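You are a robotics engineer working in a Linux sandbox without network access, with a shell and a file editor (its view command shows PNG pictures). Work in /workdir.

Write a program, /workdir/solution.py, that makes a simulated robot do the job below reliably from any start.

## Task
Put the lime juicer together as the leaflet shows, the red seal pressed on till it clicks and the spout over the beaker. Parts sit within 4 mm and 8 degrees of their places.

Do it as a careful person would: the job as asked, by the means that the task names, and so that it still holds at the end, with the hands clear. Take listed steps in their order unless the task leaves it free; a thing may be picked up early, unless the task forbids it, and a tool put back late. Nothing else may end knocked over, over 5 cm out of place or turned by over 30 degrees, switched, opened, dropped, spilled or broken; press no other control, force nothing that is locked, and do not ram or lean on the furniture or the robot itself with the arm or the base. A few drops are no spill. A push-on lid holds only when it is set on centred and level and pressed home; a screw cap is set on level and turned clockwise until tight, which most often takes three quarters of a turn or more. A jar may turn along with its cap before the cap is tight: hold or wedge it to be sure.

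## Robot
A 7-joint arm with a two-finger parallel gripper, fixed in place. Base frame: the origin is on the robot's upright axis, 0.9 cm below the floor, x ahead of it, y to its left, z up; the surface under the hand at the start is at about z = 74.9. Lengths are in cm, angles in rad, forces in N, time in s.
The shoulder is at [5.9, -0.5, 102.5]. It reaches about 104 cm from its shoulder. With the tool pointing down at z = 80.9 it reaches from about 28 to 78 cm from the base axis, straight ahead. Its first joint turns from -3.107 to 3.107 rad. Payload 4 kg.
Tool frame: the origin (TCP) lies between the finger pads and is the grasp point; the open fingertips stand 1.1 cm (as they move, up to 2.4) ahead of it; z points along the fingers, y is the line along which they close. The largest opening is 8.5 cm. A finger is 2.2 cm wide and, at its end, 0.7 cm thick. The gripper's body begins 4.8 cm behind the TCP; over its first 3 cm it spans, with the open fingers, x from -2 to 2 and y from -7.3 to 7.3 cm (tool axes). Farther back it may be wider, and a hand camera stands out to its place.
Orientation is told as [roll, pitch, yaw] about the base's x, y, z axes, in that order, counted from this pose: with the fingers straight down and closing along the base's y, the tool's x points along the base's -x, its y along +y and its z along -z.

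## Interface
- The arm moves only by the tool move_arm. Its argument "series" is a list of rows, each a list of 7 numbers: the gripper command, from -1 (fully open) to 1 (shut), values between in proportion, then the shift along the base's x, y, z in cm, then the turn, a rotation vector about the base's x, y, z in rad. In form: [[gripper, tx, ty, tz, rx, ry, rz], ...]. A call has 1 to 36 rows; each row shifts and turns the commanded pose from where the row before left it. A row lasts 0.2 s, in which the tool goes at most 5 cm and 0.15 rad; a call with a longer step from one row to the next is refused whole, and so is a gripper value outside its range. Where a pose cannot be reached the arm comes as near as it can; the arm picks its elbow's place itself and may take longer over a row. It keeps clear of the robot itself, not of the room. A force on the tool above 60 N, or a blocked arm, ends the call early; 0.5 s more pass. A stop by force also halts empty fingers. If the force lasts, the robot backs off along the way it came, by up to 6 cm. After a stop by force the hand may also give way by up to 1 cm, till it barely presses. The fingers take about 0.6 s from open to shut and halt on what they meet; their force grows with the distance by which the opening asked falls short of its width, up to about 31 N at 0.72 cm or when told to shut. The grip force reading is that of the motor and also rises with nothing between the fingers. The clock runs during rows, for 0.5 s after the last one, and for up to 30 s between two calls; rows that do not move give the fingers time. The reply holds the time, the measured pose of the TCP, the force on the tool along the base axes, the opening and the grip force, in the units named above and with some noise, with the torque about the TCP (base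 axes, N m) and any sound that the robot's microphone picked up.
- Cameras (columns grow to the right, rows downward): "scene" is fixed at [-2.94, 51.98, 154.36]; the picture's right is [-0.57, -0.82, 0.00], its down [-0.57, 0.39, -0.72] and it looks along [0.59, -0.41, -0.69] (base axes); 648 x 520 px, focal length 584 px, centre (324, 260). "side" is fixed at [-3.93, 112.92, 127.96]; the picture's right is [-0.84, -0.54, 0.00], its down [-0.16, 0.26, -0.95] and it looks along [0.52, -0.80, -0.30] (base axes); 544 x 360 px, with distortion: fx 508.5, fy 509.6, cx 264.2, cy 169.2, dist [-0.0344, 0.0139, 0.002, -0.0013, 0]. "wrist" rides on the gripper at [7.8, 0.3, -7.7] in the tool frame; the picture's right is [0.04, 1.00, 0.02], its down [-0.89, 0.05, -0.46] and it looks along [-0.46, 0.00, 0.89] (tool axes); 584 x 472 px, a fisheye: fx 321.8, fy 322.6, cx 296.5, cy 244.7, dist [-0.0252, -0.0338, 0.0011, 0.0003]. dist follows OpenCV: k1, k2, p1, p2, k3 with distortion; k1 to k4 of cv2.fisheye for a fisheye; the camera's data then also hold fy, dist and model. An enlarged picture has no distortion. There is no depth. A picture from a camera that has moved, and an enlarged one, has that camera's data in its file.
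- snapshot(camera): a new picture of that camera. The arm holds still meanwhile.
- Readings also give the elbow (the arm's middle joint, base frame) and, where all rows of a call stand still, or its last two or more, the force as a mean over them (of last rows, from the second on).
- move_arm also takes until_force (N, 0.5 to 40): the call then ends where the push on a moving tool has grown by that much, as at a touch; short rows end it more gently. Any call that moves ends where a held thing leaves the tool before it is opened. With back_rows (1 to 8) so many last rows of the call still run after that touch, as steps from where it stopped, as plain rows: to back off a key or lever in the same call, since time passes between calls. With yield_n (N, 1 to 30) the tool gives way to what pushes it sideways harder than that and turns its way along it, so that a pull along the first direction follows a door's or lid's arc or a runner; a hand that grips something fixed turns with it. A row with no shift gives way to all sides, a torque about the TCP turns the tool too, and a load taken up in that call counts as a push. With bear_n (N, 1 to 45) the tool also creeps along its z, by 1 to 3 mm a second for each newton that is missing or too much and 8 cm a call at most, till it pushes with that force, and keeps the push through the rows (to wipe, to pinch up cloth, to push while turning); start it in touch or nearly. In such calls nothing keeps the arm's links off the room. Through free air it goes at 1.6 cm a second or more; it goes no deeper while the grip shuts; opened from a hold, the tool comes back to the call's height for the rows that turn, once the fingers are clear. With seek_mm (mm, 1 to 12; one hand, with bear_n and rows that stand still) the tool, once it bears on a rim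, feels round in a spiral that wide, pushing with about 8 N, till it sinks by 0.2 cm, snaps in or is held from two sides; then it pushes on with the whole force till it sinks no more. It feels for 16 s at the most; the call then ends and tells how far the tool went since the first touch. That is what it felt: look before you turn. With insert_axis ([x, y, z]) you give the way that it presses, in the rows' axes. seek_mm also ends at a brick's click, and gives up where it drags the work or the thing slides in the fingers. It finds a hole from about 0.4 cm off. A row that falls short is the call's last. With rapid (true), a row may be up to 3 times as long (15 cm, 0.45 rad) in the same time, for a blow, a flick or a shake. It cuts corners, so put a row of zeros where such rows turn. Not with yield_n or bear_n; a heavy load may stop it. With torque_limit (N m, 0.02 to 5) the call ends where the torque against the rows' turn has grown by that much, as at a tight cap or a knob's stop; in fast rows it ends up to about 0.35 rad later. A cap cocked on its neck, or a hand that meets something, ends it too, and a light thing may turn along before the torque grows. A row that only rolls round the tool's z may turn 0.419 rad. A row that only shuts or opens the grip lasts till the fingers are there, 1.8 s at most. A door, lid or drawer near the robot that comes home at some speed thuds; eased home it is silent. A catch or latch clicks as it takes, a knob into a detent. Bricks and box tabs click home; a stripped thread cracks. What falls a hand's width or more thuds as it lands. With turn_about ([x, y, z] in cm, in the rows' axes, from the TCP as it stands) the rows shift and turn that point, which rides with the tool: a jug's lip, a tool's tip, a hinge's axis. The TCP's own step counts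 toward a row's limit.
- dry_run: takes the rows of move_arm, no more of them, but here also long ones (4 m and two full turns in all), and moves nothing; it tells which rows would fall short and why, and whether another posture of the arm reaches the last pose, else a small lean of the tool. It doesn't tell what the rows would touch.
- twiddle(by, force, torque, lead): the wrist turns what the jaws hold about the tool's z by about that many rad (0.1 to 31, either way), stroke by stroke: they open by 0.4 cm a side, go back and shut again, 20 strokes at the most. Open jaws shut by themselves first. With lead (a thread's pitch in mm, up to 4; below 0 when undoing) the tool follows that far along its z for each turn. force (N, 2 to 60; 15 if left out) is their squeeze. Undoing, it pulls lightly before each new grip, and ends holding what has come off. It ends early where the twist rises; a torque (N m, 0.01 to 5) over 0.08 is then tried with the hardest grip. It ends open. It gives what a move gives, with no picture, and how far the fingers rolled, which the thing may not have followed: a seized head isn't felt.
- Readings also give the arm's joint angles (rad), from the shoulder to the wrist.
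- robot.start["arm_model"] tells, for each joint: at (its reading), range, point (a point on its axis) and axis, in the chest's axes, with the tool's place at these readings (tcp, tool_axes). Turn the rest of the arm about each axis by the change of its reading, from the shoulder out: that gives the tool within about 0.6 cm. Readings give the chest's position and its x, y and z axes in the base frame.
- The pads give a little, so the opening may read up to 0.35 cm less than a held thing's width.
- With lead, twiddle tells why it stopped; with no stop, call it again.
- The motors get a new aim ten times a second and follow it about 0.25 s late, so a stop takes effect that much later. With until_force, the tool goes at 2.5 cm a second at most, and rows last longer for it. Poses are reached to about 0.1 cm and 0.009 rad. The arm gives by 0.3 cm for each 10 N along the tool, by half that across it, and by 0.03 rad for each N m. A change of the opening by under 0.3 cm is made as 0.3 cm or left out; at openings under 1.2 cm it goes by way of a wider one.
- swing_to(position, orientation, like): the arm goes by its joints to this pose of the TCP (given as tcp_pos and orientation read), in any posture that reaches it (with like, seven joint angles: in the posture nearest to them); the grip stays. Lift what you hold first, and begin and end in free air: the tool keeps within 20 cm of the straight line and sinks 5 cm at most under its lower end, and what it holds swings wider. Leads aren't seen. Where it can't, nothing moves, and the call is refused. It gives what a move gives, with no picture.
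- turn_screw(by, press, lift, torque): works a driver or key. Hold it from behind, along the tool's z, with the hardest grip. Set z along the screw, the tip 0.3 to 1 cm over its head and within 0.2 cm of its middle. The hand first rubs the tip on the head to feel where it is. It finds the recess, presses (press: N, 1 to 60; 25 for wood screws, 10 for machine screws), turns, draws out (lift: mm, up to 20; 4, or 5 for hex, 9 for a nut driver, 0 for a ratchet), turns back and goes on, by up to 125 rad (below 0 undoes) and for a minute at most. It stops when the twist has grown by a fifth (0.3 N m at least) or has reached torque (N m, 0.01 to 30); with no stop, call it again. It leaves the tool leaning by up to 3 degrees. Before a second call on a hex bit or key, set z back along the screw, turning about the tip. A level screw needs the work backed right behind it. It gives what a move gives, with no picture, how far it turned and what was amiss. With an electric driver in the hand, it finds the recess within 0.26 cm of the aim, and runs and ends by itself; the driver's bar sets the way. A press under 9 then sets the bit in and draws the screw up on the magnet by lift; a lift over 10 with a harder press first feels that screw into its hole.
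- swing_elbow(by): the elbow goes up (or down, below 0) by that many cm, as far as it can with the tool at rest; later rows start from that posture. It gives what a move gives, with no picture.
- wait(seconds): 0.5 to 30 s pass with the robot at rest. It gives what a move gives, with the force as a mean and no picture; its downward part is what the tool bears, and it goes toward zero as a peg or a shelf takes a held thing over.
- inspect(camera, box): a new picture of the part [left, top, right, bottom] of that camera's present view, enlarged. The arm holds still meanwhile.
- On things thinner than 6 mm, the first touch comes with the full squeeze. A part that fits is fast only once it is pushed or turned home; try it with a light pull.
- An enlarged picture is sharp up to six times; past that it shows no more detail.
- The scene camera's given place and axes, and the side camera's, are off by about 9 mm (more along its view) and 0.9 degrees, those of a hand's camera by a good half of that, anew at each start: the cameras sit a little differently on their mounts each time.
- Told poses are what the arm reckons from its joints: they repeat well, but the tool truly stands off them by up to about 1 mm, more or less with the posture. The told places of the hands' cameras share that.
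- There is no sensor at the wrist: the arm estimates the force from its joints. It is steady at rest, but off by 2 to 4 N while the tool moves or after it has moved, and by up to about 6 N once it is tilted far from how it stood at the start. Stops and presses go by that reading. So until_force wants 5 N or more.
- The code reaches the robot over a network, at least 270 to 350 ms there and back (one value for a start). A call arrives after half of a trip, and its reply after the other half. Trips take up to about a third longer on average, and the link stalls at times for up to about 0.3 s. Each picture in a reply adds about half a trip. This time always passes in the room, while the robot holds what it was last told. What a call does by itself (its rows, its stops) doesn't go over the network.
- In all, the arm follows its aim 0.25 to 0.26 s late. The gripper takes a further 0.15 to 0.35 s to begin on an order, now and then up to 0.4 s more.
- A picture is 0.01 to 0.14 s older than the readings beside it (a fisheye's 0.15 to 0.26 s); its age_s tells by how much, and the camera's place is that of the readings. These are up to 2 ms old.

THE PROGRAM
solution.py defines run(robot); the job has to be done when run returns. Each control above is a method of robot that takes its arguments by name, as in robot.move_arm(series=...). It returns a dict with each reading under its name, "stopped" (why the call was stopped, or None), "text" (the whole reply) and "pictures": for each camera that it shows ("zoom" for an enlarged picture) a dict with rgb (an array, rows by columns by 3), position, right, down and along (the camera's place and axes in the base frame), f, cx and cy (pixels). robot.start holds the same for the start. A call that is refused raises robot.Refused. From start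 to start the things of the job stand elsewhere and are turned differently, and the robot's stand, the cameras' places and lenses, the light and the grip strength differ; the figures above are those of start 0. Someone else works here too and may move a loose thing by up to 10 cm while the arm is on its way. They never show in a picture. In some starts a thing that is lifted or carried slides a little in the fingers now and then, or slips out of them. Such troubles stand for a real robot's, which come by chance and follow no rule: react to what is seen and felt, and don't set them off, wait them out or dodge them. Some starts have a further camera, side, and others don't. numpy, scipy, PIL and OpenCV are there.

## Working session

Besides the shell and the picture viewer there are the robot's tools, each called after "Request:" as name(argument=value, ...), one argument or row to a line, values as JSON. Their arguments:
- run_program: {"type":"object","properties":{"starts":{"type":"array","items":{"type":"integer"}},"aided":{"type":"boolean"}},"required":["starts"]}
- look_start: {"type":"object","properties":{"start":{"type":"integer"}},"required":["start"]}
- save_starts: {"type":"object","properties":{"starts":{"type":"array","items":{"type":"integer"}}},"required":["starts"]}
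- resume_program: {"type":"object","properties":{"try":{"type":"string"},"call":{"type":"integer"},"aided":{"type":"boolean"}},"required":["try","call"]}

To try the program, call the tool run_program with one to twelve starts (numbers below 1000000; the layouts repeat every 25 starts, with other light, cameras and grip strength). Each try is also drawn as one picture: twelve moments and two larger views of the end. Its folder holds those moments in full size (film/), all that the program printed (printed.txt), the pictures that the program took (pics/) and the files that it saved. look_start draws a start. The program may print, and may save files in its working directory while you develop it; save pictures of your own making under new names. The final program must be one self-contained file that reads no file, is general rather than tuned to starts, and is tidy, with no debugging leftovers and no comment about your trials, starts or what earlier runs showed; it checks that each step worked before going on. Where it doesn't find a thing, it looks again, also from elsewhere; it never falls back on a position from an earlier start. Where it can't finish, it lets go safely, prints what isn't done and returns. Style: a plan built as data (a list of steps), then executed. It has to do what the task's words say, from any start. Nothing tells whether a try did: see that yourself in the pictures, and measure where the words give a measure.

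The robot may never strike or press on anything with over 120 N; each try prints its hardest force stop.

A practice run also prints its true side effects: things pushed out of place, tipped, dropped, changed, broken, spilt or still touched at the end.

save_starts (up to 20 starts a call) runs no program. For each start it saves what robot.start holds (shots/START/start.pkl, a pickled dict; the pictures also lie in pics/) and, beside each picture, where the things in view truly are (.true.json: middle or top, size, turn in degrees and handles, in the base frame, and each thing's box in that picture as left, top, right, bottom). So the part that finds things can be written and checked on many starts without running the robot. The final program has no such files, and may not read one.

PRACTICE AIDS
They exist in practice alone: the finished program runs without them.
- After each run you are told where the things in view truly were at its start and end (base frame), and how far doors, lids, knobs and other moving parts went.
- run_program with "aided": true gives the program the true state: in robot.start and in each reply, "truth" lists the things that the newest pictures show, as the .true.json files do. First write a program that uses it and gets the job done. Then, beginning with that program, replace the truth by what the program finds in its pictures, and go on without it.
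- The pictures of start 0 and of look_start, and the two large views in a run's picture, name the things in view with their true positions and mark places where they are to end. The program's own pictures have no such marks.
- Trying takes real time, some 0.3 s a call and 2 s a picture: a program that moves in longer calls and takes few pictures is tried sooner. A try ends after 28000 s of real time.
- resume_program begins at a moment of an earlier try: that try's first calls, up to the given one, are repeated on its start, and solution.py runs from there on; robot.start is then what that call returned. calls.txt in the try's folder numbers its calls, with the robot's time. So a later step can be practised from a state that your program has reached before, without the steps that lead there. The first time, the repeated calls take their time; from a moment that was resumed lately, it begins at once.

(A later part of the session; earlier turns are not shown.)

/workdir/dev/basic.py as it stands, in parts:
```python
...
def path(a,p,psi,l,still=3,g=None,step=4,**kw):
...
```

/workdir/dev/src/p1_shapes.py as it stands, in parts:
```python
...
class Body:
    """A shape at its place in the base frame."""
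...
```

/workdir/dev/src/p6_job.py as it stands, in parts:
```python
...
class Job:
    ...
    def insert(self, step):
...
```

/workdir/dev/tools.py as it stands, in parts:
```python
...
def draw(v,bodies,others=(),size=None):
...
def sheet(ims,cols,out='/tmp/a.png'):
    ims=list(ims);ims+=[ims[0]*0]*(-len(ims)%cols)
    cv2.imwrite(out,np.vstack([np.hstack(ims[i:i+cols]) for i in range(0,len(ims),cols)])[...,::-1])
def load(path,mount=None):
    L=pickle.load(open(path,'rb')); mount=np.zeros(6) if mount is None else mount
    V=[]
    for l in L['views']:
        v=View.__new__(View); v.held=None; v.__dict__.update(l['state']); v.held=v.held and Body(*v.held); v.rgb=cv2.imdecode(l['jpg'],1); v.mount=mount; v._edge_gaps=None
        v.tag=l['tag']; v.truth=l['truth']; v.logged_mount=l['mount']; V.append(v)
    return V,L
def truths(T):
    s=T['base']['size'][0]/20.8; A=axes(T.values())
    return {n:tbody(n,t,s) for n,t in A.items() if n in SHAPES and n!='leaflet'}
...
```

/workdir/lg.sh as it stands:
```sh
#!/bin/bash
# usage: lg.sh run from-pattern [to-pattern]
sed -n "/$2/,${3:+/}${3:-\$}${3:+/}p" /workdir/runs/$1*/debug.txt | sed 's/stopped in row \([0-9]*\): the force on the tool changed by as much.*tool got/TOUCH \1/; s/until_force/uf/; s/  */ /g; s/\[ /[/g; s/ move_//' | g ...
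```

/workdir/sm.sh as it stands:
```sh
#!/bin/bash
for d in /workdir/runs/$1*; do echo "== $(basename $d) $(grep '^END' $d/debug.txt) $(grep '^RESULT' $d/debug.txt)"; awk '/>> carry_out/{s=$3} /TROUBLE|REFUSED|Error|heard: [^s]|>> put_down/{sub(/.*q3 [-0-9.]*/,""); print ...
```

Request:
run_program(
  starts=[100,101,102,103,105,106,107,108,109,110],
  aided=true,
)

```text
start 100: the program ran to its end; ended at 512 s after 252 calls; force stops 0; side effects: none; picture: runs/016_start100/film.png
truly, at the start (base frame, cm): juicer base middle [67.7, -1.2, 83.1], turned 114.0 degrees; juice beaker middle [50.4, -0.2, 79.1], turned -177.0 degrees; juice bowl middle [42.5, 28.3, 76.9], turned 133.0 degrees; pulp sieve middle [53.7, -40.4, 76.4], turned -77.0 degrees; drive coupling middle [70.2, -20.6, 76.4], turned 0.0 degrees; reamer cone middle [51.6, -20.5, 77.1], turned 31.0 degrees; splash guard middle [71.1, -34.7, 77.3], turned 117.0 degrees; juicer lid middle [62.8, 29.0, 76.6], turned 179.0 degrees; shaft seal middle [43.1, 13.9, 75.3], turned -72.0 degrees
truly, at the end (base frame, cm): juicer base middle [67.7, -1.2, 83.1], turned 114.0 degrees; juice beaker middle [65.1, 4.7, 80.0], turned -94.0 degrees; juice bowl middle [68.4, -2.9, 88.8], turned 114.0 degrees; pulp sieve middle [69.1, -4.4, 90.8], turned -53.0 degrees; drive coupling middle [69.1, -4.4, 90.4], turned 54.0 degrees; reamer cone middle [69.2, -4.4, 92.2], turned 54.0 degrees; splash guard middle [69.1, -4.3, 93.6], turned 96.0 degrees; juicer lid middle [69.2, -4.4, 97.1], turned 142.0 degrees; shaft seal middle [69.1, -4.4, 88.4], turned -94.0 degrees

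start 101: the program ran to its end; ended at 536 s after 273 calls; force stops 0; side effects: none; picture: runs/016_start101/film.png
truly, at the start (base frame, cm): juicer base middle [59.9, -0.7, 81.8], turned -180.0 degrees; juice beaker middle [40.3, -6.9, 77.9], turned 31.0 degrees; juice bowl middle [40.3, 29.0, 75.8], turned -4.0 degrees; pulp sieve middle [59.6, 22.5, 75.3], turned -158.0 degrees; drive coupling middle [40.7, 9.8, 75.3], turned -177.0 degrees; reamer cone middle [44.9, 5.8, 76.0], turned 132.0 degrees; splash guard middle [46.3, -40.2, 76.2], turned -100.0 degrees; juicer lid middle [52.4, -22.4, 75.5], turned -19.0 degrees; shaft seal middle [35.2, -16.5, 74.2], turned -15.0 degrees
truly, at the end (base frame, cm): juicer base middle [59.9, -0.7, 81.8], turned -180.0 degrees; juice beaker middle [53.4, -0.7, 78.9], turned 46.0 degrees; juice bowl middle [61.7, -0.7, 87.5], turned -180.0 degrees; pulp sieve middle [63.3, -0.7, 89.5], turned -174.0 degrees; drive coupling middle [63.4, -0.7, 89.0], turned -180.0 degrees; reamer cone middle [63.4, -0.7, 90.8], turned 120.0 degrees; splash guard middle [63.4, -0.7, 92.2], turned -54.0 degrees; juicer lid middle [63.4, -0.7, 95.7], turned 11.0 degrees; shaft seal middle [63.4, -0.7, 87.0], turned 15.0 degrees; leaflet middle [88.8, 24.7, 87.9], turned -85.0 degrees
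bowl: the bowl is not where it was

start 102: the program ran to its end; ended at 510 s after 268 calls; force stops 0; side effects: none; picture: runs/016_start102/film.png
truly, at the start (base frame, cm): juicer base middle [54.5, -20.4, 81.1], turned 87.0 degrees; juice beaker middle [41.6, -1.0, 77.2], turned -100.0 degrees; juice bowl middle [68.2, -38.9, 75.1], turned 61.0 degrees; pulp sieve middle [43.8, 11.0, 74.6], turned 126.0 degrees; drive coupling middle [52.3, -2.5, 74.6], turned -121.0 degrees; reamer cone middle [45.6, -33.7, 75.2], turned -110.0 degrees; splash guard middle [66.1, 6.3, 75.5], turned -89.0 degrees; juicer lid middle [39.3, -52.1, 74.8], turned 160.0 degrees; shaft seal middle [75.1, -7.8, 73.5], turned -87.0 degrees
truly, at the end (base frame, cm): juicer base middle [54.5, -20.4, 81.1], turned 87.0 degrees; juice beaker middle [54.8, -14.0, 78.1], turned -13.0 degrees; juice bowl middle [54.4, -22.2, 86.7], turned 87.0 degrees; pulp sieve middle [54.3, -23.9, 88.7], turned 81.0 degrees; drive coupling middle [54.3, -23.9, 88.2], turned -93.0 degrees; reamer cone middle [54.3, -24.0, 90.0], turned 28.0 degrees; splash guard middle [54.3, -23.9, 91.4], turned -122.0 degrees; juicer lid middle [54.3, -24.0, 94.9], turned -172.0 degrees; shaft seal middle [54.3, -23.9, 86.3], turned -110.0 degrees

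start 103: the program ran to its end; ended at 664 s after 329 calls; force stops 0; side effects: none; picture: runs/016_start103/film.png
truly, at the start (base frame, cm): juicer base middle [64.9, -7.8, 81.6], turned 65.0 degrees; juice beaker middle [65.0, -29.6, 77.7], turned -55.0 degrees; juice bowl middle [87.9, -27.6, 75.7], turned 162.0 degrees; pulp sieve middle [70.1, 20.8, 75.2], turned -67.0 degrees; drive coupling middle [55.4, -34.2, 75.2], turned -121.0 degrees; reamer cone middle [48.8, -1.3, 75.8], turned -91.0 degrees; splash guard middle [50.4, 15.1, 76.1], turned -7.0 degrees; juicer lid middle [62.9, -48.1, 75.4], turned -136.0 degrees; shaft seal middle [45.6, -10.5, 74.1], turned 172.0 degrees
truly, at the end (base frame, cm): juicer base middle [64.9, -7.8, 81.6], turned 65.0 degrees; juice beaker middle [67.6, -2.0, 78.7], turned 41.0 degrees; juice bowl middle [64.2, -9.4, 87.0], turned 65.0 degrees; pulp sieve middle [63.4, -10.8, 89.0], turned -106.0 degrees; drive coupling middle [63.5, -10.8, 88.5], turned -114.0 degrees; reamer cone middle [63.5, -10.8, 90.3], turned -115.0 degrees; splash guard middle [63.4, -10.8, 91.7], turned -46.0 degrees; juicer lid middle [63.4, -10.7, 95.0], turned -100.0 degrees; shaft seal middle [63.5, -10.9, 86.6], turned -174.0 degrees
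bowl: the bowl has slipped out of the fingers
bowl: the bowl has slipped out of the fingers

start 105: the program ran to its end; ended at 432 s after 184 calls; force stops 0; side effects: juicer beaker is still touched; picture: runs/016_start105/film.png
truly, at the start (base frame, cm): juicer base middle [68.1, -17.4, 81.7], turned -58.0 degrees; juice beaker middle [39.6, -25.1, 77.8], turned -95.0 degrees; juice bowl middle [67.1, -39.2, 75.8], turned 47.0 degrees; pulp sieve middle [68.0, 5.6, 75.2], turned -177.0 degrees; drive coupling middle [48.1, -19.1, 75.3], turned -78.0 degrees; reamer cone middle [38.3, -13.7, 75.9], turned 95.0 degrees; splash guard middle [43.1, -35.5, 76.1], turned 66.0 degrees; juicer lid middle [50.6, 12.1, 75.4], turned 169.0 degrees; shaft seal middle [58.3, -0.5, 74.2], turned -44.0 degrees
truly, at the end (base frame, cm): juicer base middle [68.1, -17.4, 81.7], turned -58.0 degrees; juice beaker middle [70.6, -22.5, 96.5], turned -133.0 degrees; juice bowl middle [67.1, -39.2, 75.8], turned 47.0 degrees; pulp sieve middle [68.0, 5.6, 75.2], turned -177.0 degrees; drive coupling middle [48.1, -19.1, 75.3], turned -78.0 degrees; reamer cone middle [38.3, -13.7, 75.9], turned 95.0 degrees; splash guard middle [43.1, -35.5, 76.1], turned 66.0 degrees; juicer lid middle [50.6, 12.1, 75.4], turned 169.0 degrees; shaft seal middle [58.3, -0.5, 74.2], turned -44.0 degrees; leaflet middle [95.9, 6.2, 87.3], turned -98.0 degrees
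beaker: the arm does not reach its goal
beaker: the arm does not reach its goal
beaker: the arm does not reach its goal
beaker: the arm does not reach its goal
beaker: the arm does not reach its goal
Not done: beaker, seal, bowl, sieve, coupling, cone, guard, lid

start 106: the program ran to its end; ended at 517 s after 261 calls; force stops 0; side effects: none; picture: runs/016_start106/film.png
truly, at the start (base frame, cm): juicer base middle [64.7, -8.4, 81.1], turned -92.0 degrees; juice beaker middle [45.9, -13.9, 77.2], turned 0.0 degrees; juice bowl middle [61.6, 40.3, 75.1], turned 36.0 degrees; pulp sieve middle [41.5, 31.5, 74.6], turned 148.0 degrees; drive coupling middle [46.2, 7.6, 74.6], turned 70.0 degrees; reamer cone middle [55.4, 10.9, 75.2], turned -113.0 degrees; splash guard middle [82.4, -29.2, 75.5], turned -120.0 degrees; juicer lid middle [52.9, -29.8, 74.8], turned 96.0 degrees; shaft seal middle [48.5, -1.4, 73.5], turned -176.0 degrees
truly, at the end (base frame, cm): juicer base middle [64.7, -8.4, 81.1], turned -92.0 degrees; juice beaker middle [64.5, -14.8, 78.1], turned -77.0 degrees; juice bowl middle [64.8, -6.6, 86.7], turned -91.0 degrees; pulp sieve middle [64.7, -5.0, 88.7], turned 102.0 degrees; drive coupling middle [64.8, -5.0, 88.3], turned 28.0 degrees; reamer cone middle [64.8, -5.0, 90.0], turned -151.0 degrees; splash guard middle [64.8, -5.0, 91.5], turned -92.0 degrees; juicer lid middle [64.8, -5.0, 94.9], turned 125.0 degrees; shaft seal middle [64.8, -5.0, 86.3], turned 153.0 degrees; leaflet middle [86.6, 24.6, 85.4], turned -87.0 degrees

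start 107: the program ran to its end; ended at 514 s after 267 calls; force stops 0; side effects: none; picture: runs/016_start107/film.png
truly, at the start (base frame, cm): juicer base middle [61.0, -2.8, 83.3], turned -107.0 degrees; juice beaker middle [35.4, 2.7, 79.2], turned -141.0 degrees; juice bowl middle [60.7, 17.4, 77.1], turned -81.0 degrees; pulp sieve middle [62.7, -36.4, 76.5], turned 159.0 degrees; drive coupling middle [33.6, -27.0, 76.6], turned -104.0 degrees; reamer cone middle [35.6, -12.1, 77.2], turned -130.0 degrees; splash guard middle [40.0, 21.9, 77.5], turned -47.0 degrees; juicer lid middle [37.3, -44.0, 76.7], turned -86.0 degrees; shaft seal middle [48.5, -1.0, 75.4], turned 42.0 degrees
truly, at the end (base frame, cm): juicer base middle [61.1, -2.8, 83.3], turned -107.0 degrees; juice beaker middle [59.2, -9.0, 80.2], turned 112.0 degrees; juice bowl middle [61.6, -1.0, 89.1], turned -108.0 degrees; pulp sieve middle [62.1, 0.6, 91.1], turned 173.0 degrees; drive coupling middle [62.1, 0.7, 90.7], turned -108.0 degrees; reamer cone middle [62.2, 0.6, 92.6], turned -107.0 degrees; splash guard middle [62.1, 0.7, 94.0], turned -80.0 degrees; juicer lid middle [62.1, 0.6, 97.5], turned -28.0 degrees; shaft seal middle [62.1, 0.7, 88.7], turned -18.0 degrees; leaflet middle [85.9, 7.0, 87.8], turned -102.0 degrees

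start 108: the program ran to its end; ended at 569 s after 287 calls; force stops 0; side effects: none; picture: runs/016_start108/film.png
truly, at the start (base frame, cm): juicer base middle [63.3, -10.0, 81.6], turned -110.0 degrees; juice beaker middle [46.6, -14.9, 77.8], turned -35.0 degrees; juice bowl middle [53.1, 16.1, 75.7], turned 144.0 degrees; pulp sieve middle [83.3, -30.9, 75.2], turned -21.0 degrees; drive coupling middle [79.0, -9.5, 75.2], turned 9.0 degrees; reamer cone middle [46.9, -1.3, 75.9], turned 9.0 degrees; splash guard middle [69.2, 21.3, 76.1], turned 121.0 degrees; juicer lid middle [54.6, -31.0, 75.4], turned 77.0 degrees; shaft seal middle [42.9, -10.4, 74.2], turned -160.0 degrees
truly, at the end (base frame, cm): juicer base middle [63.3, -10.0, 81.6], turned -110.0 degrees; juice beaker middle [61.1, -15.8, 78.7], turned -129.0 degrees; juice bowl middle [63.9, -8.2, 87.1], turned -111.0 degrees; pulp sieve middle [64.4, -6.7, 89.1], turned 2.0 degrees; drive coupling middle [64.5, -6.8, 88.6], turned -50.0 degrees; reamer cone middle [64.5, -6.7, 90.4], turned 9.0 degrees; splash guard middle [64.4, -6.8, 91.8], turned 101.0 degrees; juicer lid middle [64.5, -6.8, 95.1], turned 101.0 degrees; shaft seal middle [64.5, -6.8, 86.7], turned -149.0 degrees
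sieve: the sieve is not where it was

start 109: the program ran to its end; ended at 635 s after 313 calls; force stops 0; side effects: none; picture: runs/016_start109/film.png
truly, at the start (base frame, cm): juicer base middle [60.9, -31.0, 81.5], turned -170.0 degrees; juice beaker middle [38.5, -30.0, 77.4], turned 83.0 degrees; juice bowl middle [68.4, -52.9, 75.3], turned 107.0 degrees; pulp sieve middle [44.7, -47.5, 74.7], turned -143.0 degrees; drive coupling middle [42.4, -12.8, 74.8], turned -179.0 degrees; reamer cone middle [48.7, -11.2, 75.4], turned 90.0 degrees; splash guard middle [62.9, -1.2, 75.7], turned -36.0 degrees; juicer lid middle [45.9, 19.0, 74.9], turned 6.0 degrees; shaft seal middle [71.9, -13.2, 73.6], turned -11.0 degrees
truly, at the end (base frame, cm): juicer base middle [60.9, -31.0, 81.5], turned -170.0 degrees; juice beaker middle [54.4, -32.3, 78.4], turned 94.0 degrees; juice bowl middle [63.0, -30.6, 87.3], turned -169.0 degrees; pulp sieve middle [64.5, -30.4, 89.4], turned -150.0 degrees; drive coupling middle [64.5, -30.3, 88.9], turned 130.0 degrees; reamer cone middle [64.5, -30.4, 90.8], turned 70.0 degrees; splash guard middle [64.6, -30.4, 92.2], turned -9.0 degrees; juicer lid middle [64.7, -30.3, 95.8], turned -103.0 degrees; shaft seal middle [64.5, -30.3, 86.9], turned -31.0 degrees; leaflet middle [88.4, -9.1, 86.5], turned -87.0 degrees
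sieve: the sieve does not sit right

start 110: the program ran to its end; ended at 502 s after 268 calls; force stops 0; side effects: none; picture: runs/016_start110/film.png
truly, at the start (base frame, cm): juicer base middle [65.4, -20.0, 82.1], turned 47.0 degrees; juice beaker middle [48.6, -23.4, 78.2], turned -169.0 degrees; juice bowl middle [73.4, 2.8, 76.2], turned 72.0 degrees; pulp sieve middle [47.7, 16.1, 75.6], turned 55.0 degrees; drive coupling middle [46.9, -13.0, 75.7], turned 102.0 degrees; reamer cone middle [60.4, -0.9, 76.3], turned -7.0 degrees; splash guard middle [57.1, -42.7, 76.6], turned 179.0 degrees; juicer lid middle [81.0, -43.3, 75.8], turned 104.0 degrees; shaft seal middle [62.5, 11.6, 74.6], turned 43.0 degrees
truly, at the end (base frame, cm): juicer base middle [65.4, -20.0, 82.1], turned 47.0 degrees; juice beaker middle [69.7, -15.3, 79.2], turned -92.0 degrees; juice bowl middle [64.2, -21.3, 87.6], turned 47.0 degrees; pulp sieve middle [63.1, -22.5, 89.6], turned 11.0 degrees; drive coupling middle [63.1, -22.5, 89.1], turned 47.0 degrees; reamer cone middle [63.2, -22.5, 90.9], turned -14.0 degrees; splash guard middle [63.1, -22.5, 92.3], turned -165.0 degrees; juicer lid middle [63.2, -22.4, 95.7], turned 106.0 degrees; shaft seal middle [63.1, -22.5, 87.2], turned 0.0 degrees
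```

```bash
cd /workdir; ./sm.sh 016; W=200 ./lg.sh 016_start105 '>> carry_out' 'recover' | tail -12
```

```text
== 016_start100 END cpu 43 RESULT beak 0.06/-0.09/0/0 seal 0.11/-0.07/0/0 bowl 0.12/-0.08/0/0 siev 0.11/-0.01/0/0 coup 0.11/-0.06/0/0 cone 0.10/-0.05/0/0 guar 0.20/-0.04/0/0 lid 0.10/-0.15/0/0
== 016_start101 END cpu 53 RESULT beak 0.09/+0.03/0/0 seal 0.00/-0.02/0/0 bowl 0.05/-0.05/0/0 siev 0.10/+0.07/0/0 coup 0.00/+0.01/0/0 cone 0.00/-0.06/0/0 guar 0.00/-0.02/0/0 lid 0.00/-0.05/0/0
   bowl:!! TROUBLE the bowl is not where it was
== 016_start102 END cpu 44 RESULT beak 0.06/-0.07/0/0 seal 0.02/-0.06/0/0 bowl 0.05/+0.00/0/0 siev 0.02/+0.04/0/0 coup 0.02/-0.03/0/0 cone 0.11/-0.09/0/1 guar 0.02/-0.04/0/0 lid 0.11/-0.05/0/0
== 016_start103 END cpu 67 RESULT beak 0.19/+0.06/0/0 seal 0.04/+0.06/0/0 bowl 0.07/-0.01/0/0 siev 0.10/+0.09/0/0 coup 0.09/+0.01/0/0 cone 0.09/+0.08/0/0 guar 0.10/+0.05/0/0 lid 0.19/+0.05/0/0
   bowl:>> put_down cpu 27
   bowl:!! TROUBLE the bowl has slipped out of the fingers
   bowl:>> put_down cpu 38
   bowl: heard: thud stopped in row 12: the held thing left the tool; the commanded pose is now the measured one
   bowl:!! TROUBLE the bowl has slipped out of the fingers
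   bowl:>> put_down cpu 48
== 016_start105 END cpu 63 RESULT beak 0.84/+17.75/0/0 seal 16.09/-12.57/0/0 bowl 25.90/-11.42/0/104 siev 20.15/-13.85/0/0 coup 18.75/-13.42/0/-19 cone 27.98/-14.56/0/-26 guar 31.29/-15.71/0/0 lid 30.85/-19.85/0/0
   beaker:!! TROUBLE the arm does not reach its goal
   beaker:>> put_down cpu 29
   beaker:!! TROUBLE the arm does not reach its goal
   beaker:>> put_down cpu 40
   beaker:!! TROUBLE the arm does not reach its goal
   beaker:>> put_down cpu 50
   beaker:!! TROUBLE the arm does not reach its goal
   beaker:>> put_down cpu 60
   beaker:!! TROUBLE the arm does not reach its goal
== 016_start106 END cpu 43 RESULT beak 0.02/-0.07/0/0 seal 0.05/-0.06/0/0 bowl 0.01/+0.00/0/0 siev 0.13/+0.04/0/0 coup 0.05/-0.03/0/0 cone 0.05/+0.01/0/1 guar 0.05/-0.04/0/0 lid 0.05/-0.05/0/0
== 016_start107 END cpu 45 RESULT beak 0.11/-0.00/0/0 seal 0.07/-0.06/0/0 bowl 0.08/-0.06/0/-1 siev 0.11/-0.02/0/0 coup 0.07/-0.07/0/-1 cone 0.10/-0.07/0/0 guar 0.07/-0.08/0/0 lid 0.11/-0.15/0/0
== 016_start108 END cpu 54 RESULT beak 0.10/+0.05/0/0 seal 0.05/+0.03/0/0 bowl 0.05/-0.02/0/-1 siev 0.10/+0.05/0/0 coup 0.05/-0.02/0/0 cone 0.06/+0.04/0/-1 guar 0.09/-0.01/0/0 lid 0.05/-0.05/0/0
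   sieve:!! TROUBLE the sieve is not where it was
== 016_start109 END cpu 54 RESULT beak 0.15/-0.00/0/0 seal 0.07/-0.06/0/0 bowl 0.20/-0.06/0/1 siev 0.03/-0.02/0/0 coup 0.07/-0.07/0/0 cone 0.03/-0.07/0/0 guar 0.11/-0.08/0/0 lid 0.22/-0.15/0/0
   bowl:>> put_down cpu 27
   sieve:!! TROUBLE the sieve does not sit right
== 016_start110 END cpu 44 RESULT beak 0.09/-0.05/0/0 seal 0.02/+0.03/0/0 bowl 0.02/-0.02/0/0 siev 0.02/+0.05/0/0 coup 0.02/-0.02/0/0 cone 0.12/+0.04/0/-1 guar 0.02/-0.01/0/0 lid 0.15/-0.05/0/0
END cpu 63
T {'name': 'juicer base', 'centre': [68.1, -17.4, 81.7], 'size': [19.8, 12.9, 15.8], 'yaw': -58.0, 'tilt': 0, 'foot_top_z': [73.8, 89.6]}
T {'name': 'juice beaker', 'centre': [70.6, -22.5, 96.5], 'size': [5.3, 5.3, 8.1], 'yaw': -133.0, 'tilt': 0, 'foot_top_z': [92.5, 100.6]}
T {'name': 'juice bowl', 'centre': [67.1, -39.2, 75.8], 'size': [14.6, 11.4, 4.0], 'yaw': 47.0, 'tilt': 0, 'foot_top_z': [73.8, 77.8]}
T {'name': 'pulp sieve', 'centre': [68.0, 5.6, 75.2], 'size': [11.4, 11.4, 2.9], 'yaw': -177.0, 'tilt': 0, 'foot_top_z': [73.8, 76.7]}
T {'name': 'drive coupling', 'centre': [48.1, -19.1, 75.3], 'size': [1.9, 2.2, 3.0], 'yaw': -78.0, 'tilt': 0, 'foot_top_z': [73.8, 76.8]}
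T {'name': 'reamer cone', 'centre': [38.3, -13.7, 75.9], 'size': [5.3, 5.3, 4.3], 'yaw': 95.0, 'tilt': 0, 'foot_top_z': [73.8, 78.0]}
T {'name': 'splash guard', 'centre': [43.1, -35.5, 76.1], 'size': [11.4, 11.4, 4.8], 'yaw': 66.0, 'tilt': 0, 'foot_top_z': [73.8, 78.5]}
T {'name': 'juicer lid', 'centre': [50.6, 12.1, 75.4], 'size': [11.6, 11.6, 3.3], 'yaw': 169.0, 'tilt': 0, 'foot_top_z': [73.8, 77.1]}
T {'name': 'shaft seal', 'centre': [58.3, -0.5, 74.2], 'size': [2.5, 2.5, 0.9], 'yaw': -44.0, 'tilt': 0, 'foot_top_z': [73.8, 74.6]}
T {'name': 'leaflet', 'centre': [95.9, 6.2, 87.3], 'size': [42.9, 19.7, 27.1], 'yaw': -98.0, 'tilt': 0, 'foot_top_z': [73.8, 100.8]}
RESULT beak 0.84/+17.75/0/0 seal 16.09/-12.57/0/0 bowl 25.90/-11.42/0/104 siev 20.15/-13.85/0/0 coup 18.75/-13.42/0/-19 cone 27.98/-14.56/0/-26 guar 31.29/-15.71/0/0 lid 30.85/-19.85/0/0
```

```bash
cd /workdir && grep -n -m1 -B16 "does not reach" runs/016_start105/debug.txt | cut -c1-230; grep -m1 -A8 "put_down" runs/016_start105/debug.txt | cut -c1-200; echo; grep -B4 "slipped" runs/016_start103/debug.txt | cut -c1-200;  grep -A40 "carry_out bowl" runs/016_start103/debug.txt | grep best_grasp | cut -c1-200; echo; grep -B22 "does not sit" runs/016_start109/debug.txt | sed 's/stopped in row \([0-9]*\): the force.*/TOUCH/' | cut -c1-200
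```

```text
39->> best_grasp cost 1.28 Grip(width=5.6, low=5.6, high=8.5, offset=0.0, cost=0.0, heading=1.5707963267948966, soft=0.0) lean 0.08 pick [0.4  4.19 7.3 ] place [0.78 4.71 7.3 ]
40->> pick beaker cpu 20
41-   #28 move_ 18  t 79.0 [ 39.61 -25.07  87.7 ] F [ 0.4 -1.1 -0.6] w 8.53 0.0 q3 0.431
42-FIT beaker locate<pick views [11, 12] m 0.76/0.75 n 317 d [0.   0.   0.01] rot [ 0.  0. -0.]  | vs truth [ 0.04 -0.02  0.03]
43-   #30 move_ 6  t 82.1 [ 39.63 -25.07  87.73] F [ 0.2 -1.1 -0.3] w 7.32 0.1 q3 0.431
44-   #31 move_ 3 {'until_force': 9} t 84.1 [ 39.61 -25.07  84.65] F [ 0.  -0.1  1.7] w 7.32 0.0 q3 0.394
45-   #32 move_ 4 {'until_force': 9} t 86.2 [ 39.65 -25.05  81.51] F [ 0.3 -1.   0.2] w 7.32 0.1 q3 0.351
46-FIT beaker locate<pick views [13] m 0.66/0.67 n 149 d [0.02 0.   0.  ] rot [0. 0. 0.]  | vs truth [ 0.06 -0.01  0.03]
47-   #34 move_ 2  t 88.1 [ 39.65 -25.03  81.26] F [ 0.1 -1.6  0.7] w 7.32 0.0 q3 0.346
48-   #35 move_ 6  t 90.7 [ 39.66 -25.04  81.29] F [ 0.2 -1.3  0.6] w 5.32 62.9 q3 0.346
49-   #36 move_ 2  t 91.9 [ 39.66 -25.04  81.29] F [ 0.2 -1.2  0.5] w 5.32 63.0 q3 0.346
50-   #37 move_ 2 {'until_force': 9} t 93.3 [ 39.62 -25.03  82.77] F [ 0.1 -1.3 -0.9] w 5.32 63.4 q3 0.367
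51->> insert beaker cpu 21
52-   #38 move_ 22  t 98.7 [ 70.7  -22.44 100.07] F [ 0.5 -1.4 -1.5] w 5.32 63.4 q3 0.503
53-   #39 move_ 3  t 100.1 [ 70.7  -22.45 100.07] F [ 0.5 -1.7 -1.6] w 5.32 62.9 q3 0.503
54-   #40 move_ 3  t 101.5 [ 70.7  -22.45 100.05] F [ 0.5 -1.6 -1.6] w 5.32 63.3 q3 0.503
55:!! TROUBLE the arm does not reach its goal
>> put_down cpu 29
   #54 move_ 30  t 139.6 [ 55.98 -23.94  91.29] F [ 0.4 -0.8 -1.4] w 5.28 61.0 q3 0.302
FIT beaker measure_held<put_down views [19] m 0.73/0.75 n 90 d [-0.1   0.08  0.02] rot [-0.   0.3 -0. ]  | vs truth [-0.02 -0.08  0.15]
   #56 move_ 19 {'until_force': 8} t 144.8 [ 55.99 -23.9   82.33] F [ 0.  -0.8  0.2] w 5.28 60.8 q3 0.255
   #57 move_ 9 {'until_force': 6} t 147.4 [ 56.01 -23.93  81.27] F [2.1 0.  2.9] w 5.28 61.4 q3 0.25
>> lower 0.007488406334772435
>> release  cpu 29
   #58 move_ 6  t 149.9 [ 55.98 -23.92  81.19] F [ 1.7 -0.3  0.3] w 7.36 0.1 q3 0.25
   #59 move_ 6  t 151.9 [ 55.95 -23.91  87.36] F [-0.1 -1.5 -0.5] w 7.36 0.0 q3 0.272

   #104 move_ 2  t 222.9 [ 84.82 -31.25  78.45] F [-0.5 -1.9  3.6] w 0.4 60.1 q3 0.468
   #105 move_ 2 {'until_force': 9} t 224.4 [ 84.77 -31.28  79.88] F [ 0.  -2.4  1.1] w 0.4 60.3 q3 0.466
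>> put_down cpu 27
   #106 move_ 24  t 226.6 [ 84.68 -31.18  88.95] F [-1.3 -2.2  2.9] w 0.0 47.4 q3 0.461 stopped in row 4: the held thing left the tool; the commanded pose is now the measured one
!! TROUBLE the bowl has slipped out of the fingers
--
   #130 move_ 2  t 283.7 [ 85.09 -31.02  78.53] F [-0.8 -1.5  2. ] w 0.4 59.8 q3 0.302
   #131 move_ 2 {'until_force': 9} t 285.2 [ 85.04 -31.    80.01] F [-0.7 -2.9 -0.2] w 0.4 60.0 q3 0.3
>> put_down cpu 38
   #132 move_ 24  t 288.9 [ 73.13 -31.59  98.09] F [-0.5 -1.4  2.8] w 0.0 51.1 q3 0.019 heard: thud stopped in row 12: the held thing left the tool; the commanded pose is now the measured one
!! TROUBLE the bowl has slipped out of the fingers
>> best_grasp cost 7.40 Grip(width=0.3, low=2.2, high=4.2, offset=5.85, cost=2.0, heading=1.5707963267948966, soft=0.0) lean 0.60 pick [0.6 0.  2.3] place [0.7 0.  2.3]
>> best_grasp None
>> best_grasp cost 7.26 Grip(width=0.3, low=2.2, high=4.2, offset=5.85, cost=2.0, heading=1.5707963267948966, soft=0.0) lean 0.52 pick [1.18 0.   2.3 ] place [0.47 0.   2.3 ]
>> best_grasp cost 7.44 Grip(width=0.3, low=2.2, high=4.2, offset=5.85, cost=2.0, heading=1.5707963267948966, soft=0.0) lean 0.60 pick [0.63 0.   2.3 ] place [0.7 0.  2.3]
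>> best_grasp None
>> best_grasp cost 7.36 Grip(width=0.3, low=2.2, high=4.2, offset=5.85, cost=2.0, heading=1.5707963267948966, soft=0.0) lean 0.52 pick [1.3 0.  2.3] place [0.46 0.   2.3 ]
>> best_grasp cost 5.09 Grip(width=3.7, low=0.75, high=2.6, offset=0.0, cost=0.0, heading=1.5707963267948966, soft=0.0) lean 0.38 pick [0.79 0.   5.5 ] place [1.21 0.   5.5 ]
>> best_grasp cost 5.40 Grip(width=3.7, low=0.75, high=2.6, offset=0.0, cost=0.0, heading=1.5707963267948966, soft=0.0) lean 0.38 pick [1.43 0.   5.5 ] place [0.88 0.   5.5 ]
>> best_grasp cost 1.86 Grip(width=3.7, low=0.75, high=2.6, offset=0.0, cost=0.0, heading=1.5707963267948966, soft=0.0) lean -0.00 pick [1.29 0.   5.5 ] place [0.44 0.   5.5 ]

   #147 move_ 2  t 324.4 [ 40.14 -50.19  77.84] F [-2.1  0.4  1. ] w 2.24 0.0 q3 0.012
   #148 move_ 6  t 327.1 [ 40.14 -50.18  77.83] F [-2.1  0.3  1. ] w 0.36 48.9 q3 0.012
   #149 move_ 2  t 328.3 [ 40.14 -50.19  77.83] F [-2.1  0.3  1. ] w 0.36 49.7 q3 0.012
   #150 move_ 2 {'until_force': 9} t 329.8 [ 40.1  -50.18  79.33] F [-0.8  0.1 -0.7] w 0.36 50.0 q3 0.014
>> insert sieve cpu 33
   #151 move_ 20  t 334.7 [ 59.64 -32.67  97.41] F [-1.2  0.9 -0.7] w 0.36 49.3 q3 0.035
FIT sieve measure_held<insert views [48] m 0.51/0.52 n 209 d [ 0.02 -0.07  0.01] rot [ 0.7  0.1 -0. ]  | vs truth [-0.    0.04  0.11]
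FIT base locate<insert views [49] m 0.75/0.75 n 535 d [-0.04 -0.02  0.01] rot [ 0.  0. -0.]  | vs truth [-0.02  0.04  0.05] yaw 0.2
   #154 move_ 3 {'until_force': 9} t 338.1 [ 59.61 -32.59  95.15] F [-0.8  2.   1. ] w 0.36 49.5 q3 0.04
FIT sieve measure_held<insert views [50] m 0.51/0.52 n 209 d [ 0. -0.  0.] rot [ 0.  0. -0.]  | vs truth [ 0.   -0.04  0.14]
FIT base locate<insert views [51] m 0.76/0.76 n 505 d [-0.01 -0.01  0.  ] rot [0.  0.  0.1]  | vs truth [-0.03  0.03  0.05] yaw 0.3
   #157 move_ 2  t 340.9 [ 59.58 -32.59  94.58] F [-2.   1.1  0.5] w 0.36 49.5 q3 0.04
   #158 move_ 17 {'until_force': 6} t 345.2 [ 59.61 -32.64  92.48] F [-0.8  2.3  4.9] w 0.36 49.3 q3 0.002
>> lower 0.08706244141957598
>> release  cpu 34
   #159 move_ 6  t 348.1 [ 59.63 -32.63  92.48] F [-0.2  1.8  0.4] w 2.21 0.0 q3 0.002
   #160 move_ 4  t 349.8 [ 59.61 -32.58  96.23] F [-1.2  0.7  0.7] w 2.21 0.1 q3 0.005
>> check_seat sieve cpu 34
   #161 move_ 6  t 352.6 [ 59.61 -32.59  96.21] F [-1.2  0.7  0.7] w 8.51 0.0 q3 0.005
   #163 move_ 7  t 355.5 [ 61.98 -27.45  98.51] F [-0.6 -0.2  0. ] w 8.51 0.1 q3 0.143
FIT base locate<check_seat views [54] m 0.69/0.69 n 417 d [0.06 0.02 0.  ] rot [ 0.   0.  -0.1]  | vs truth [0.03 0.06 0.05] yaw 0.2
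FIT sieve locate<check_seat views [52, 53] m 0.54/0.50 n 537 d [ 0.36  0.06 -0.08] rot [0.4 0.1 0. ]  | vs truth [ 0.04  0.06 -0.01]
!! TROUBLE the sieve does not sit right
```

```bash
cd /workdir && W=180 ./lg.sh 016_start109 '>> insert bowl' '>> carry_out sieve'; for d in runs/016*; do echo $(basename $d); grep "locate<check_seat" $d/debug.txt | grep -v "FIT base" | sed 's/locate<check_seat views \[[0-9, ]*\]//; s/  */ /g; s/FIT//' ; done | head -64
```

```text
>> insert bowl cpu 29
 #124 33 t 282.4 [64.44 -30.26 95.82] F [-0.9 1.8 -1.1] w 3.56 53.7 q3 0.244
FIT bowl measure_held<insert views [38] m 0.72/0.73 n 262 d [-0.04 0.1 0. ] rot [0. 0.2 -0. ] | vs truth [-0.02 0. 0.04] yaw -0.3
FIT base locate<insert views [39] m 0.75/0.75 n 451 d [-0.03 0.01 0.02] rot [0. 0. -0.1] | vs truth [-0.03 0.05 0.03] yaw 0.2
 #127 5 {'uf': 9} t 286.4 [64.4 -30.29 91.45] F [-1.6 1.4 -1.4] w 3.56 53.3 q3 0.244
FIT bowl measure_held<insert views [40] m 0.68/0.69 n 262 d [-0. 0. -0.] rot [0. 0. 0.] | vs truth [0.09 0. 0.02] yaw 0.2
FIT base locate<insert views [41] m 0.74/0.75 n 423 d [0.03 0. -0.01] rot [0. 0. 0.] | vs truth [0. 0.05 0.03] yaw 0.3
 #130 2 t 289.3 [64.48 -30.4 91.01] F [-1.4 0.6 -1.1] w 3.56 53.7 q3 0.244
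 #131 21 {'uf': 6} t 294.4 [64.48 -30.4 88.27] F [-2.2 0.8 3.4] w 3.56 54.2 q3 0.243
>> lower -0.018355065193603082
>> release cpu 30
 #132 6 t 296.9 [64.45 -30.41 88.18] F [-0.5 0.6 1.1] w 5.71 0.0 q3 0.243
 #133 6 t 299.0 [64.44 -30.42 94.86] F [-0.7 1.9 0.8] w 5.71 0.1 q3 0.251
>> check_seat bowl cpu 30
 #134 6 t 301.4 [64.44 -30.4 94.84] F [-0.8 2. 0.8] w 8.51 0.0 q3 0.251
 #136 8 t 304.4 [64.95 -26.49 96.54] F [-0.9 0.7 0.7] w 8.51 0.1 q3 0.421
FIT base locate<check_seat views [44] m 0.67/0.68 n 264 d [0.01 0.02 0.01] rot [0. 0. -0.] | vs truth [0.01 0.07 0.04] yaw 0.2
FIT bowl locate<check_seat views [42, 43] m 0.70/0.68 n 668 d [-0.02 0.02 0. ] rot [0.2 -0.4 0. ] | vs truth [0.05 0.06 0. ] yaw 0.2
>> carry_out sieve cpu 31
016_start100
 beaker m 0.79/0.72 n 273 d [-0.11 0.08 -0.06] rot [ 0.1 0. -0. ] | vs truth [-0.09 0.07 0.08]
 seal m 0.71/0.72 n 146 d [-0.05 0.03 -0.15] rot [ 0.1 0.9 -0. ] | vs truth [-0.03 -0.04 -0.01]
 bowl m 0.76/0.73 n 674 d [-0.06 0.02 0.02] rot [-0. 0.1 -0.1] | vs truth [-0.01 -0.02 -0. ] yaw -0.3
 sieve m 0.53/0.46 n 543 d [-0.03 0.01 -0.2 ] rot [-0.5 0.3 -0. ] | vs truth [-0.04 0.04 -0.15]
 coupling m 0.66/0.58 n 213 d [-0.02 0.05 0. ] rot [-0.4 0.2 0.8] | vs truth [ 0. -0.01 0.07] yaw 0.5
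 cone m 0.51/0.50 n 262 d [-0. 0.04 0.03] rot [-0.4 -0.2 -0.3] | vs truth [-0.09 -0.04 -0. ] yaw -0.6
 guard m 0.70/0.69 n 386 d [-0.06 0.04 0.03] rot [ 0.1 0.2 -0. ] | vs truth [-0.05 -0.03 -0.05]
 lid m 0.78/0.68 n 252 d [-0.03 0.06 -0.04] rot [ 0.2 0.1 -0. ] | vs truth [-0.09 0.07 -0.04]
016_start101
 beaker m 0.82/0.82 n 239 d [-0.07 -0.02 0.05] rot [-0.1 0.2 0. ] | vs truth [-0.09 -0. 0.02]
 seal m 0.71/0.73 n 141 d [-0.1 -0.01 -0.2 ] rot [0.7 0.2 0. ] | vs truth [-0.14 -0.02 0.01]
 bowl m 0.70/0.66 n 690 d [-0.04 0.04 0.01] rot [ 0. 0.1 -0.1] | vs truth [-0.07 0.03 0.03] yaw 0.5
 sieve m 0.49/0.41 n 543 d [-0.06 -0.01 -0.2 ] rot [ 0.2 -0.5 0. ] | vs truth [-0.1 -0.02 -0.17]
 coupling m 0.67/0.55 n 213 d [-0.03 -0. 0. ] rot [ 0.2 0.4 -0.2] | vs truth [-0.02 -0.06 0.03] yaw -0.1
 cone m 0.60/0.49 n 267 d [-0.04 -0.04 0.05] rot [-0.1 0.4 0.1] | vs truth [-0.05 -0.07 0.09] yaw 0.5
 guard m 0.67/0.64 n 384 d [-0.02 0.01 0.01] rot [ 0.4 -1.1 -0. ] | vs truth [-0.06 -0. -0.01]
 lid m 0.85/0.81 n 253 d [-0.04 -0.06 0.01] rot [-0.2 0.2 0. ] | vs truth [-0.09 -0. -0.02]
016_start102
 beaker m 0.76/0.75 n 273 d [-0.04 0.06 -0.04] rot [ 0.3 -0. 0. ] | vs truth [0.05 0.09 0.01]
 seal m 0.72/0.68 n 140 d [-0.07 0.01 -0.24] rot [-2.2 0.3 0. ] | vs truth [-0.01 0.08 -0.06]
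 bowl m 0.68/0.65 n 675 d [-0.06 -0.01 -0.01] rot [-0.4 0.1 0.2] | vs truth [-0.03 0.05 -0.1 ] yaw 0.1
 sieve m 0.61/0.58 n 544 d [-0.01 0.02 -0.23] rot [ 0.7 -0.3 0. ] | vs truth [ 0.02 0.13 -0.19]
 coupling m 0.74/0.68 n 220 d [-0.05 -0.01 -0.05] rot [-0. 0.1 -1.8] | vs truth [-0.04 0.09 -0.04] yaw -1.6
 cone m 0.68/0.66 n 262 d [ 0.02 -0.01 -0.01] rot [-0.1 0.4 0.6] | vs truth [ 0.01 0.13 -0. ] yaw -0.5
 guard m 0.69/0.64 n 370 d [-0.03 0.02 -0.02] rot [ 0.1 0. -0. ] | vs truth [ 0. 0.11 -0.05]
 lid m 0.87/0.82 n 249 d [-0.02 -0.04 -0.01] rot [ 0.2 0.2 -0. ] | vs truth [-0.04 0.13 -0.07]
016_start103
 beaker m 0.78/0.73 n 270 d [-0.03 -0. 0.02] rot [-0.2 -0. -0. ] | vs truth [-0.05 -0.03 0.01]
 seal m 0.80/0.76 n 144 d [-0.07 -0. -0.07] rot [0.4 0.4 0. ] | vs truth [-0.06 0.05 0.02]
 bowl m 0.72/0.71 n 691 d [-0.04 0.02 -0. ] rot [-0.1 0.6 -0.4] | vs truth [-0.07 0.03 0.04] yaw 0.1
 sieve m 0.55/0.44 n 542 d [-0.07 0.02 -0.19] rot [-0.3 0.5 0. ] | vs truth [-0.04 0.02 -0.09]
 coupling m 0.85/0.84 n 217 d [-0.06 -0.01 0. ] rot [ 0.1 -0.1 -0.2] | vs truth [-0.09 -0.04 0.07] yaw 0.2
 cone m 0.57/0.53 n 268 d [0. 0.01 0.01] rot [0.7 0. 0.3] | vs truth [-0.07 -0.02 -0.01] yaw 0.5
 guard m 0.70/0.70 n 381 d [-0.07 0.04 0.07] rot [0. 0.2 0. ] | vs truth [-0.02 0.05 0.03]
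 lid m 0.81/0.72 n 249 d [-0.06 0.01 -0.01] rot [-0.1 -0. 0. ] | vs truth [-0.03 -0.05 -0.04]
016_start105
016_start106
 beaker m 0.69/0.63 n 276 d [-0.03 -0.11 0. ] rot [-0.6 0. -0. ] | vs truth [-0.07 -0.09 0.02]
 seal m 0.75/0.74 n 147 d [-0.06 -0.04 -0.23] rot [-0.8 0.5 -0. ] | vs truth [-0.04 -0.02 0.05]
 bowl m 0.71/0.70 n 698 d [ 0.05 -0.04 0.01] rot [-0.1 -0.2 0.1] | vs truth [-0.01 -0.09 -0.06] yaw 0.0
 sieve m 0.59/0.53 n 546 d [-0.02 -0.01 -0.18] rot [ 0.9 0.5 -0. ] | vs truth [-0.02 -0.05 -0.16]
 coupling m 0.85/0.84 n 220 d [ 0.03 -0.02 -0. ] rot [-0.1 0.2 0.2] | vs truth [-0.01 -0.03 0.03] yaw 0.7
 cone m 0.57/0.54 n 269 d [ 0.05 -0.03 0. ] rot [-0.1 -0.1 0.1] | vs truth [ 0.05 -0.04 -0.05] yaw 0.0
 guard m 0.65/0.62 n 347 d [-0.03 -0.01 0.08] rot [0.1 0. 0. ] | vs truth [-0.04 -0.07 0.01]
 lid m 0.82/0.80 n 251 d [-0.01 0.01 0.04] rot [-0.2 0.4 0. ] | vs truth [ 0.04 -0.01 -0.02]
016_start107
 beaker m 0.67/0.67 n 274 d [ 0.01 0.08 -0.03] rot [0.3 0.2 0. ] | vs truth [ 0.01 -0.03 -0. ]
 seal m 0.67/0.62 n 141 d [-0.05 0.01 -0.25] rot [-0.2 0.5 -0. ] | vs truth [ 0.07 -0.1 0.05]
 bowl m 0.68/0.65 n 669 d [-0.06 -0.01 0.02] rot [-0. 0.6 -0.3] | vs truth [ 0.04 -0.02 -0.01] yaw 0.0
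 sieve m 0.51/0.47 n 540 d [-0.02 0.01 -0.19] rot [ 1.4 -0.8 0. ] | vs truth [ 0.08 -0.04 -0.11]
 coupling m 0.78/0.71 n 211 d [-0.04 0.03 -0.04] rot [ 0.5 0.5 -0.9] | vs truth [ 0.02 -0.07 0.03] yaw -0.2
 cone m 0.50/0.40 n 284 d [ 0.02 -0.04 -0.01] rot [-0.3 0.1 -0.2] | vs truth [-0. -0.04 0.02] yaw -0.5
 guard m 0.60/0.60 n 373 d [-0.01 0.03 0.02] rot [ 0.1 -0.1 0. ] | vs truth [ 0.07 -0.12 0.03]
 lid m 0.77/0.77 n 245 d [-0.07 0.05 0. ] rot [ 0. 0. -0.] | vs truth [ 0.06 -0.02 0.02]
016_start108
 beaker m 0.61/0.49 n 275 d [-0.05 -0.06 0.1 ] rot [-0.4 0.1 0. ] | vs truth [-0.02 -0.01 0. ]
 seal m 0.65/0.60 n 142 d [ 0.03 -0.04 -0.07] rot [0. 0.2 0. ] | vs truth [-0.04 0.09 -0.06]
 bowl m 0.66/0.60 n 686 d [-0.05 0.01 0.06] rot [ 0.4 0.3 -0.5] | vs truth [-0.01 0.03 -0.03] yaw -0.2
 sieve m 0.50/0.40 n 548 d [-0.07 -0.05 -0.09] rot [-0.5 0.8 0. ] | vs truth [-0.05 0.04 -0.16]
 coupling m 0.77/0.76 n 206 d [-0.05 0.01 -0. ] rot [ 0.2 -0. 0.4] | vs truth [-0.08 0.1 -0.02] yaw 0.0
 cone m 0.49/0.40 n 272 d [0.01 0.01 0.02] rot [ 0.1 0.2 -0. ] | vs truth [-0.06 0.07 -0.12] yaw 0.4
 guard m 0.65/0.64 n 378 d [-0.03 -0.01 0.05] rot [-0.1 0.1 0. ] | vs truth [-0.04 0.13 -0.04]
 lid m 0.68/0.48 n 254 d [-0.07 -0.05 0.01] rot [0. 0.2 0. ] | vs truth [-0.09 0.11 -0.11]
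```

```bash
cd /workdir && cat > /tmp/q.py <<'EOF'
import sys; sys.path.insert(0,'/workdir/dev')
from tools import *
V,L=load('runs/016_start109/log.pkl')
for i in list(range(42,62)):
    l=L['views'][i]; T=truths(l['truth'])
    for f in l.get('fits',[]): print(i,l['tag'],f[0],f[1][:3,3],'guess',f[3][:3,3],'truth',T[f[0]].position, 'tool',V[i].tool[:3,3])
EOF
python /tmp/q.py;  W=180 ./lg.sh 016_start109 'does not sit' '>> carry_out coupling' | grep -v "^ #"
```

```text
42 check_seat bowl [ 64.525 -30.343  85.201] guess [ 64.543 -30.365  85.199] truth [ 64.474 -30.405  85.2  ] tool [ 64.423 -30.432  94.852]
43 look_at bowl [ 64.525 -30.343  85.201] guess [ 64.543 -30.365  85.199] truth [ 64.474 -30.405  85.2  ] tool [ 64.967 -26.512  96.521]
44 check_seat base [ 64.507 -30.301  73.239] guess [ 64.498 -30.321  73.225] truth [ 64.495 -30.366  73.2  ] tool [ 64.967 -26.512  96.521]
45 look_at sieve [ 44.802 -47.458  73.25 ] guess [ 44.814 -47.431  73.25 ] truth [ 44.7 -47.5  73.2] tool [ 44.873 -47.     86.656]
45 look_at sieve [ 44.768 -47.48   73.224] guess [ 44.802 -47.458  73.25 ] truth [ 44.7 -47.5  73.2] tool [ 44.873 -47.     86.656]
46 pick sieve [ 44.768 -47.48   73.224] guess [ 44.802 -47.458  73.25 ] truth [ 44.7 -47.5  73.2] tool [ 40.134 -50.203  82.785]
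47 pick sieve [ 44.779 -47.454  73.224] guess [ 44.768 -47.48   73.224] truth [ 44.7 -47.5  73.2] tool [ 40.145 -50.189  78.067]
48 measure_held sieve [ 64.499 -30.364  92.812] guess [ 64.481 -30.297  92.799] truth [ 64.5 -30.4  92.7] tool [ 59.659 -32.687  97.41 ]
49 insert base [ 64.471 -30.322  73.246] guess [ 64.507 -30.301  73.239] truth [ 64.495 -30.366  73.2  ] tool [ 59.659 -32.697  97.41 ]
50 measure_held sieve [ 64.501 -30.435  90.535] guess [ 64.501 -30.433  90.535] truth [ 64.5 -30.4  90.4] tool [ 59.598 -32.639  95.124]
51 insert base [ 64.465 -30.331  73.248] guess [ 64.471 -30.322  73.246] truth [ 64.495 -30.366  73.2  ] tool [ 59.591 -32.635  95.091]
52 check_seat sieve [ 64.841 -30.337  87.794] guess [ 64.483 -30.402  87.876] truth [ 64.8 -30.4  87.8] tool [ 59.639 -32.617  96.182]
53 look_at sieve [ 64.841 -30.337  87.794] guess [ 64.483 -30.402  87.876] truth [ 64.8 -30.4  87.8] tool [ 61.995 -27.483  98.522]
54 check_seat base [ 64.524 -30.308  73.252] guess [ 64.465 -30.331  73.248] truth [ 64.495 -30.366  73.2  ] tool [ 62.    -27.481  98.513]
55 overview base [ 64.524 -30.386  73.252] guess [ 64.524 -30.308  73.252] truth [ 64.495 -30.366  73.2  ] tool [ 46.441 -29.497 113.931]
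56 overview base [ 64.524 -30.386  73.252] guess [ 64.524 -30.308  73.252] truth [ 64.495 -30.366  73.2  ] tool [ 62.126 -10.16  113.929]
57 overview base [ 64.524 -30.386  73.252] guess [ 64.524 -30.308  73.252] truth [ 64.495 -30.366  73.2  ] tool [ 45.446   6.742 113.939]
58 overview base [ 64.524 -30.386  73.252] guess [ 64.524 -30.308  73.252] truth [ 64.495 -30.366  73.2  ] tool [ 55.42   28.361 113.955]
59 overview base [ 64.524 -30.386  73.252] guess [ 64.524 -30.308  73.252] truth [ 64.495 -30.366  73.2  ] tool [ 32.677  35.024 113.934]
60 look_at sieve [ 64.884 -30.348  87.794] guess [ 64.841 -30.337  87.794] truth [ 64.8 -30.4  87.8] tool [ 64.455 -30.146 101.172]
60 look_at sieve [ 64.874 -30.349  87.878] guess [ 64.884 -30.348  87.794] truth [ 64.8 -30.4  87.8] tool [ 64.455 -30.146 101.172]
61 pick sieve [ 64.874 -30.349  87.878] guess [ 64.884 -30.348  87.794] truth [ 64.8 -30.4  87.8] tool [ 65.283 -24.971  97.473]
!! TROUBLE the sieve does not sit right
>> recover cpu 35
>> survey cpu 35
FIT base survey views [55, 56, 57, 58, 59] m 0.72/0.63 n 2190 d [-0. -0.08 0. ] rot [0. 0. -0.] | vs truth [0.03 -0.02 0.05] yaw 0.2
>> find lid 0.90 [46. 18.97 73.25] | vs truth [0.1 -0.03 0.05]
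>> find guard 0.70 [62.94 -1.25 73.25] | vs truth [0.04 -0.05 0.05]
>> find cone 0.81 [48.85 -11.18 73.25] | vs truth [0.15 0.02 0.05] yaw 0.1
>> find coupling 0.75 [42.53 -12.81 73.25] | vs truth [0.13 -0.01 0.05] yaw 7.8
>> carry_out sieve cpu 40
>> fetch sieve cpu 40
FIT sieve locate<fetch views [60] m 0.60/0.61 n 278 d [0.04 -0.01 -0. ] rot [0. 0. -0.] | vs truth [0.08 0.05 -0.01]
>> best_grasp cost 1.13 Grip(width=0.25, low=2.15, high=3.1, offset=5.43, cost=0.0, heading=1.5707963267948966, soft=0.0) lean 0.08 pick [0.51 1.05 2.2 ] place [0.52 1.31 2.2 ]
>> pick sieve cpu 41
FIT sieve locate<pick views [60, 61] m 0.62/0.60 n 542 d [-0.01 -0. 0.08] rot [-0. -0. 0.] | vs truth [0.07 0.05 0.08]
FIT sieve locate<pick views [62] m 0.57/0.58 n 221 d [-0.02 -0.01 -0. ] rot [-0. 0. 0.] | vs truth [0.05 0.04 0.08]
>> insert sieve cpu 41
FIT sieve measure_held<insert views [63] m 0.59/0.60 n 205 d [-0.07 0.04 -0.02] rot [-0.7 0.9 -0. ] | vs truth [-0.03 0. 0.11]
FIT base locate<insert views [64] m 0.59/0.59 n 291 d [-0.02 -0.02 -0.01] rot [0. 0. 0.] | vs truth [0.01 0.04 0.04] yaw 0.2
FIT sieve measure_held<insert views [65] m 0.63/0.64 n 202 d [0.01 0.01 0.02] rot [-0.2 -0.2 -0. ] | vs truth [0.04 -0.03 0.17]
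FIT base locate<insert views [66] m 0.62/0.63 n 261 d [-0. 0.01 -0.01] rot [0. 0. -0.] | vs truth [0.01 0.05 0.03] yaw 0.2
>> lower 0.09948344862392844
>> release cpu 42
>> check_seat sieve cpu 42
FIT base locate<check_seat views [69] m 0.61/0.62 n 464 d [0.02 0.01 0.02] rot [0. 0. -0.] | vs truth [0.03 0.05 0.05] yaw 0.2
FIT sieve locate<check_seat views [67, 68] m 0.60/0.58 n 537 d [0.07 -0.01 -0.19] rot [0.5 -0.7 -0. ] | vs truth [0.09 0.04 -0.12]
>> carry_out coupling cpu 43
```

```bash
cd /workdir && cat > /tmp/q.py <<'EOF'
import sys; sys.path.insert(0,'/workdir/dev')
from tools import *
V,L=load('runs/016_start109/log.pkl'); ims=[]
for plain in (1,0):
  for i in (45,48,53):
    v=V[i]; v.mount=L['views'][-1]['mount']; F={f[0]:Body(*f[:3]) for f in L['views'][i].get('fits',[])}
    ims.append(draw(v,[] if plain else list(F.values())))
sheet(ims,3)
EOF
python /tmp/q.py
```

```text
(no output)
```

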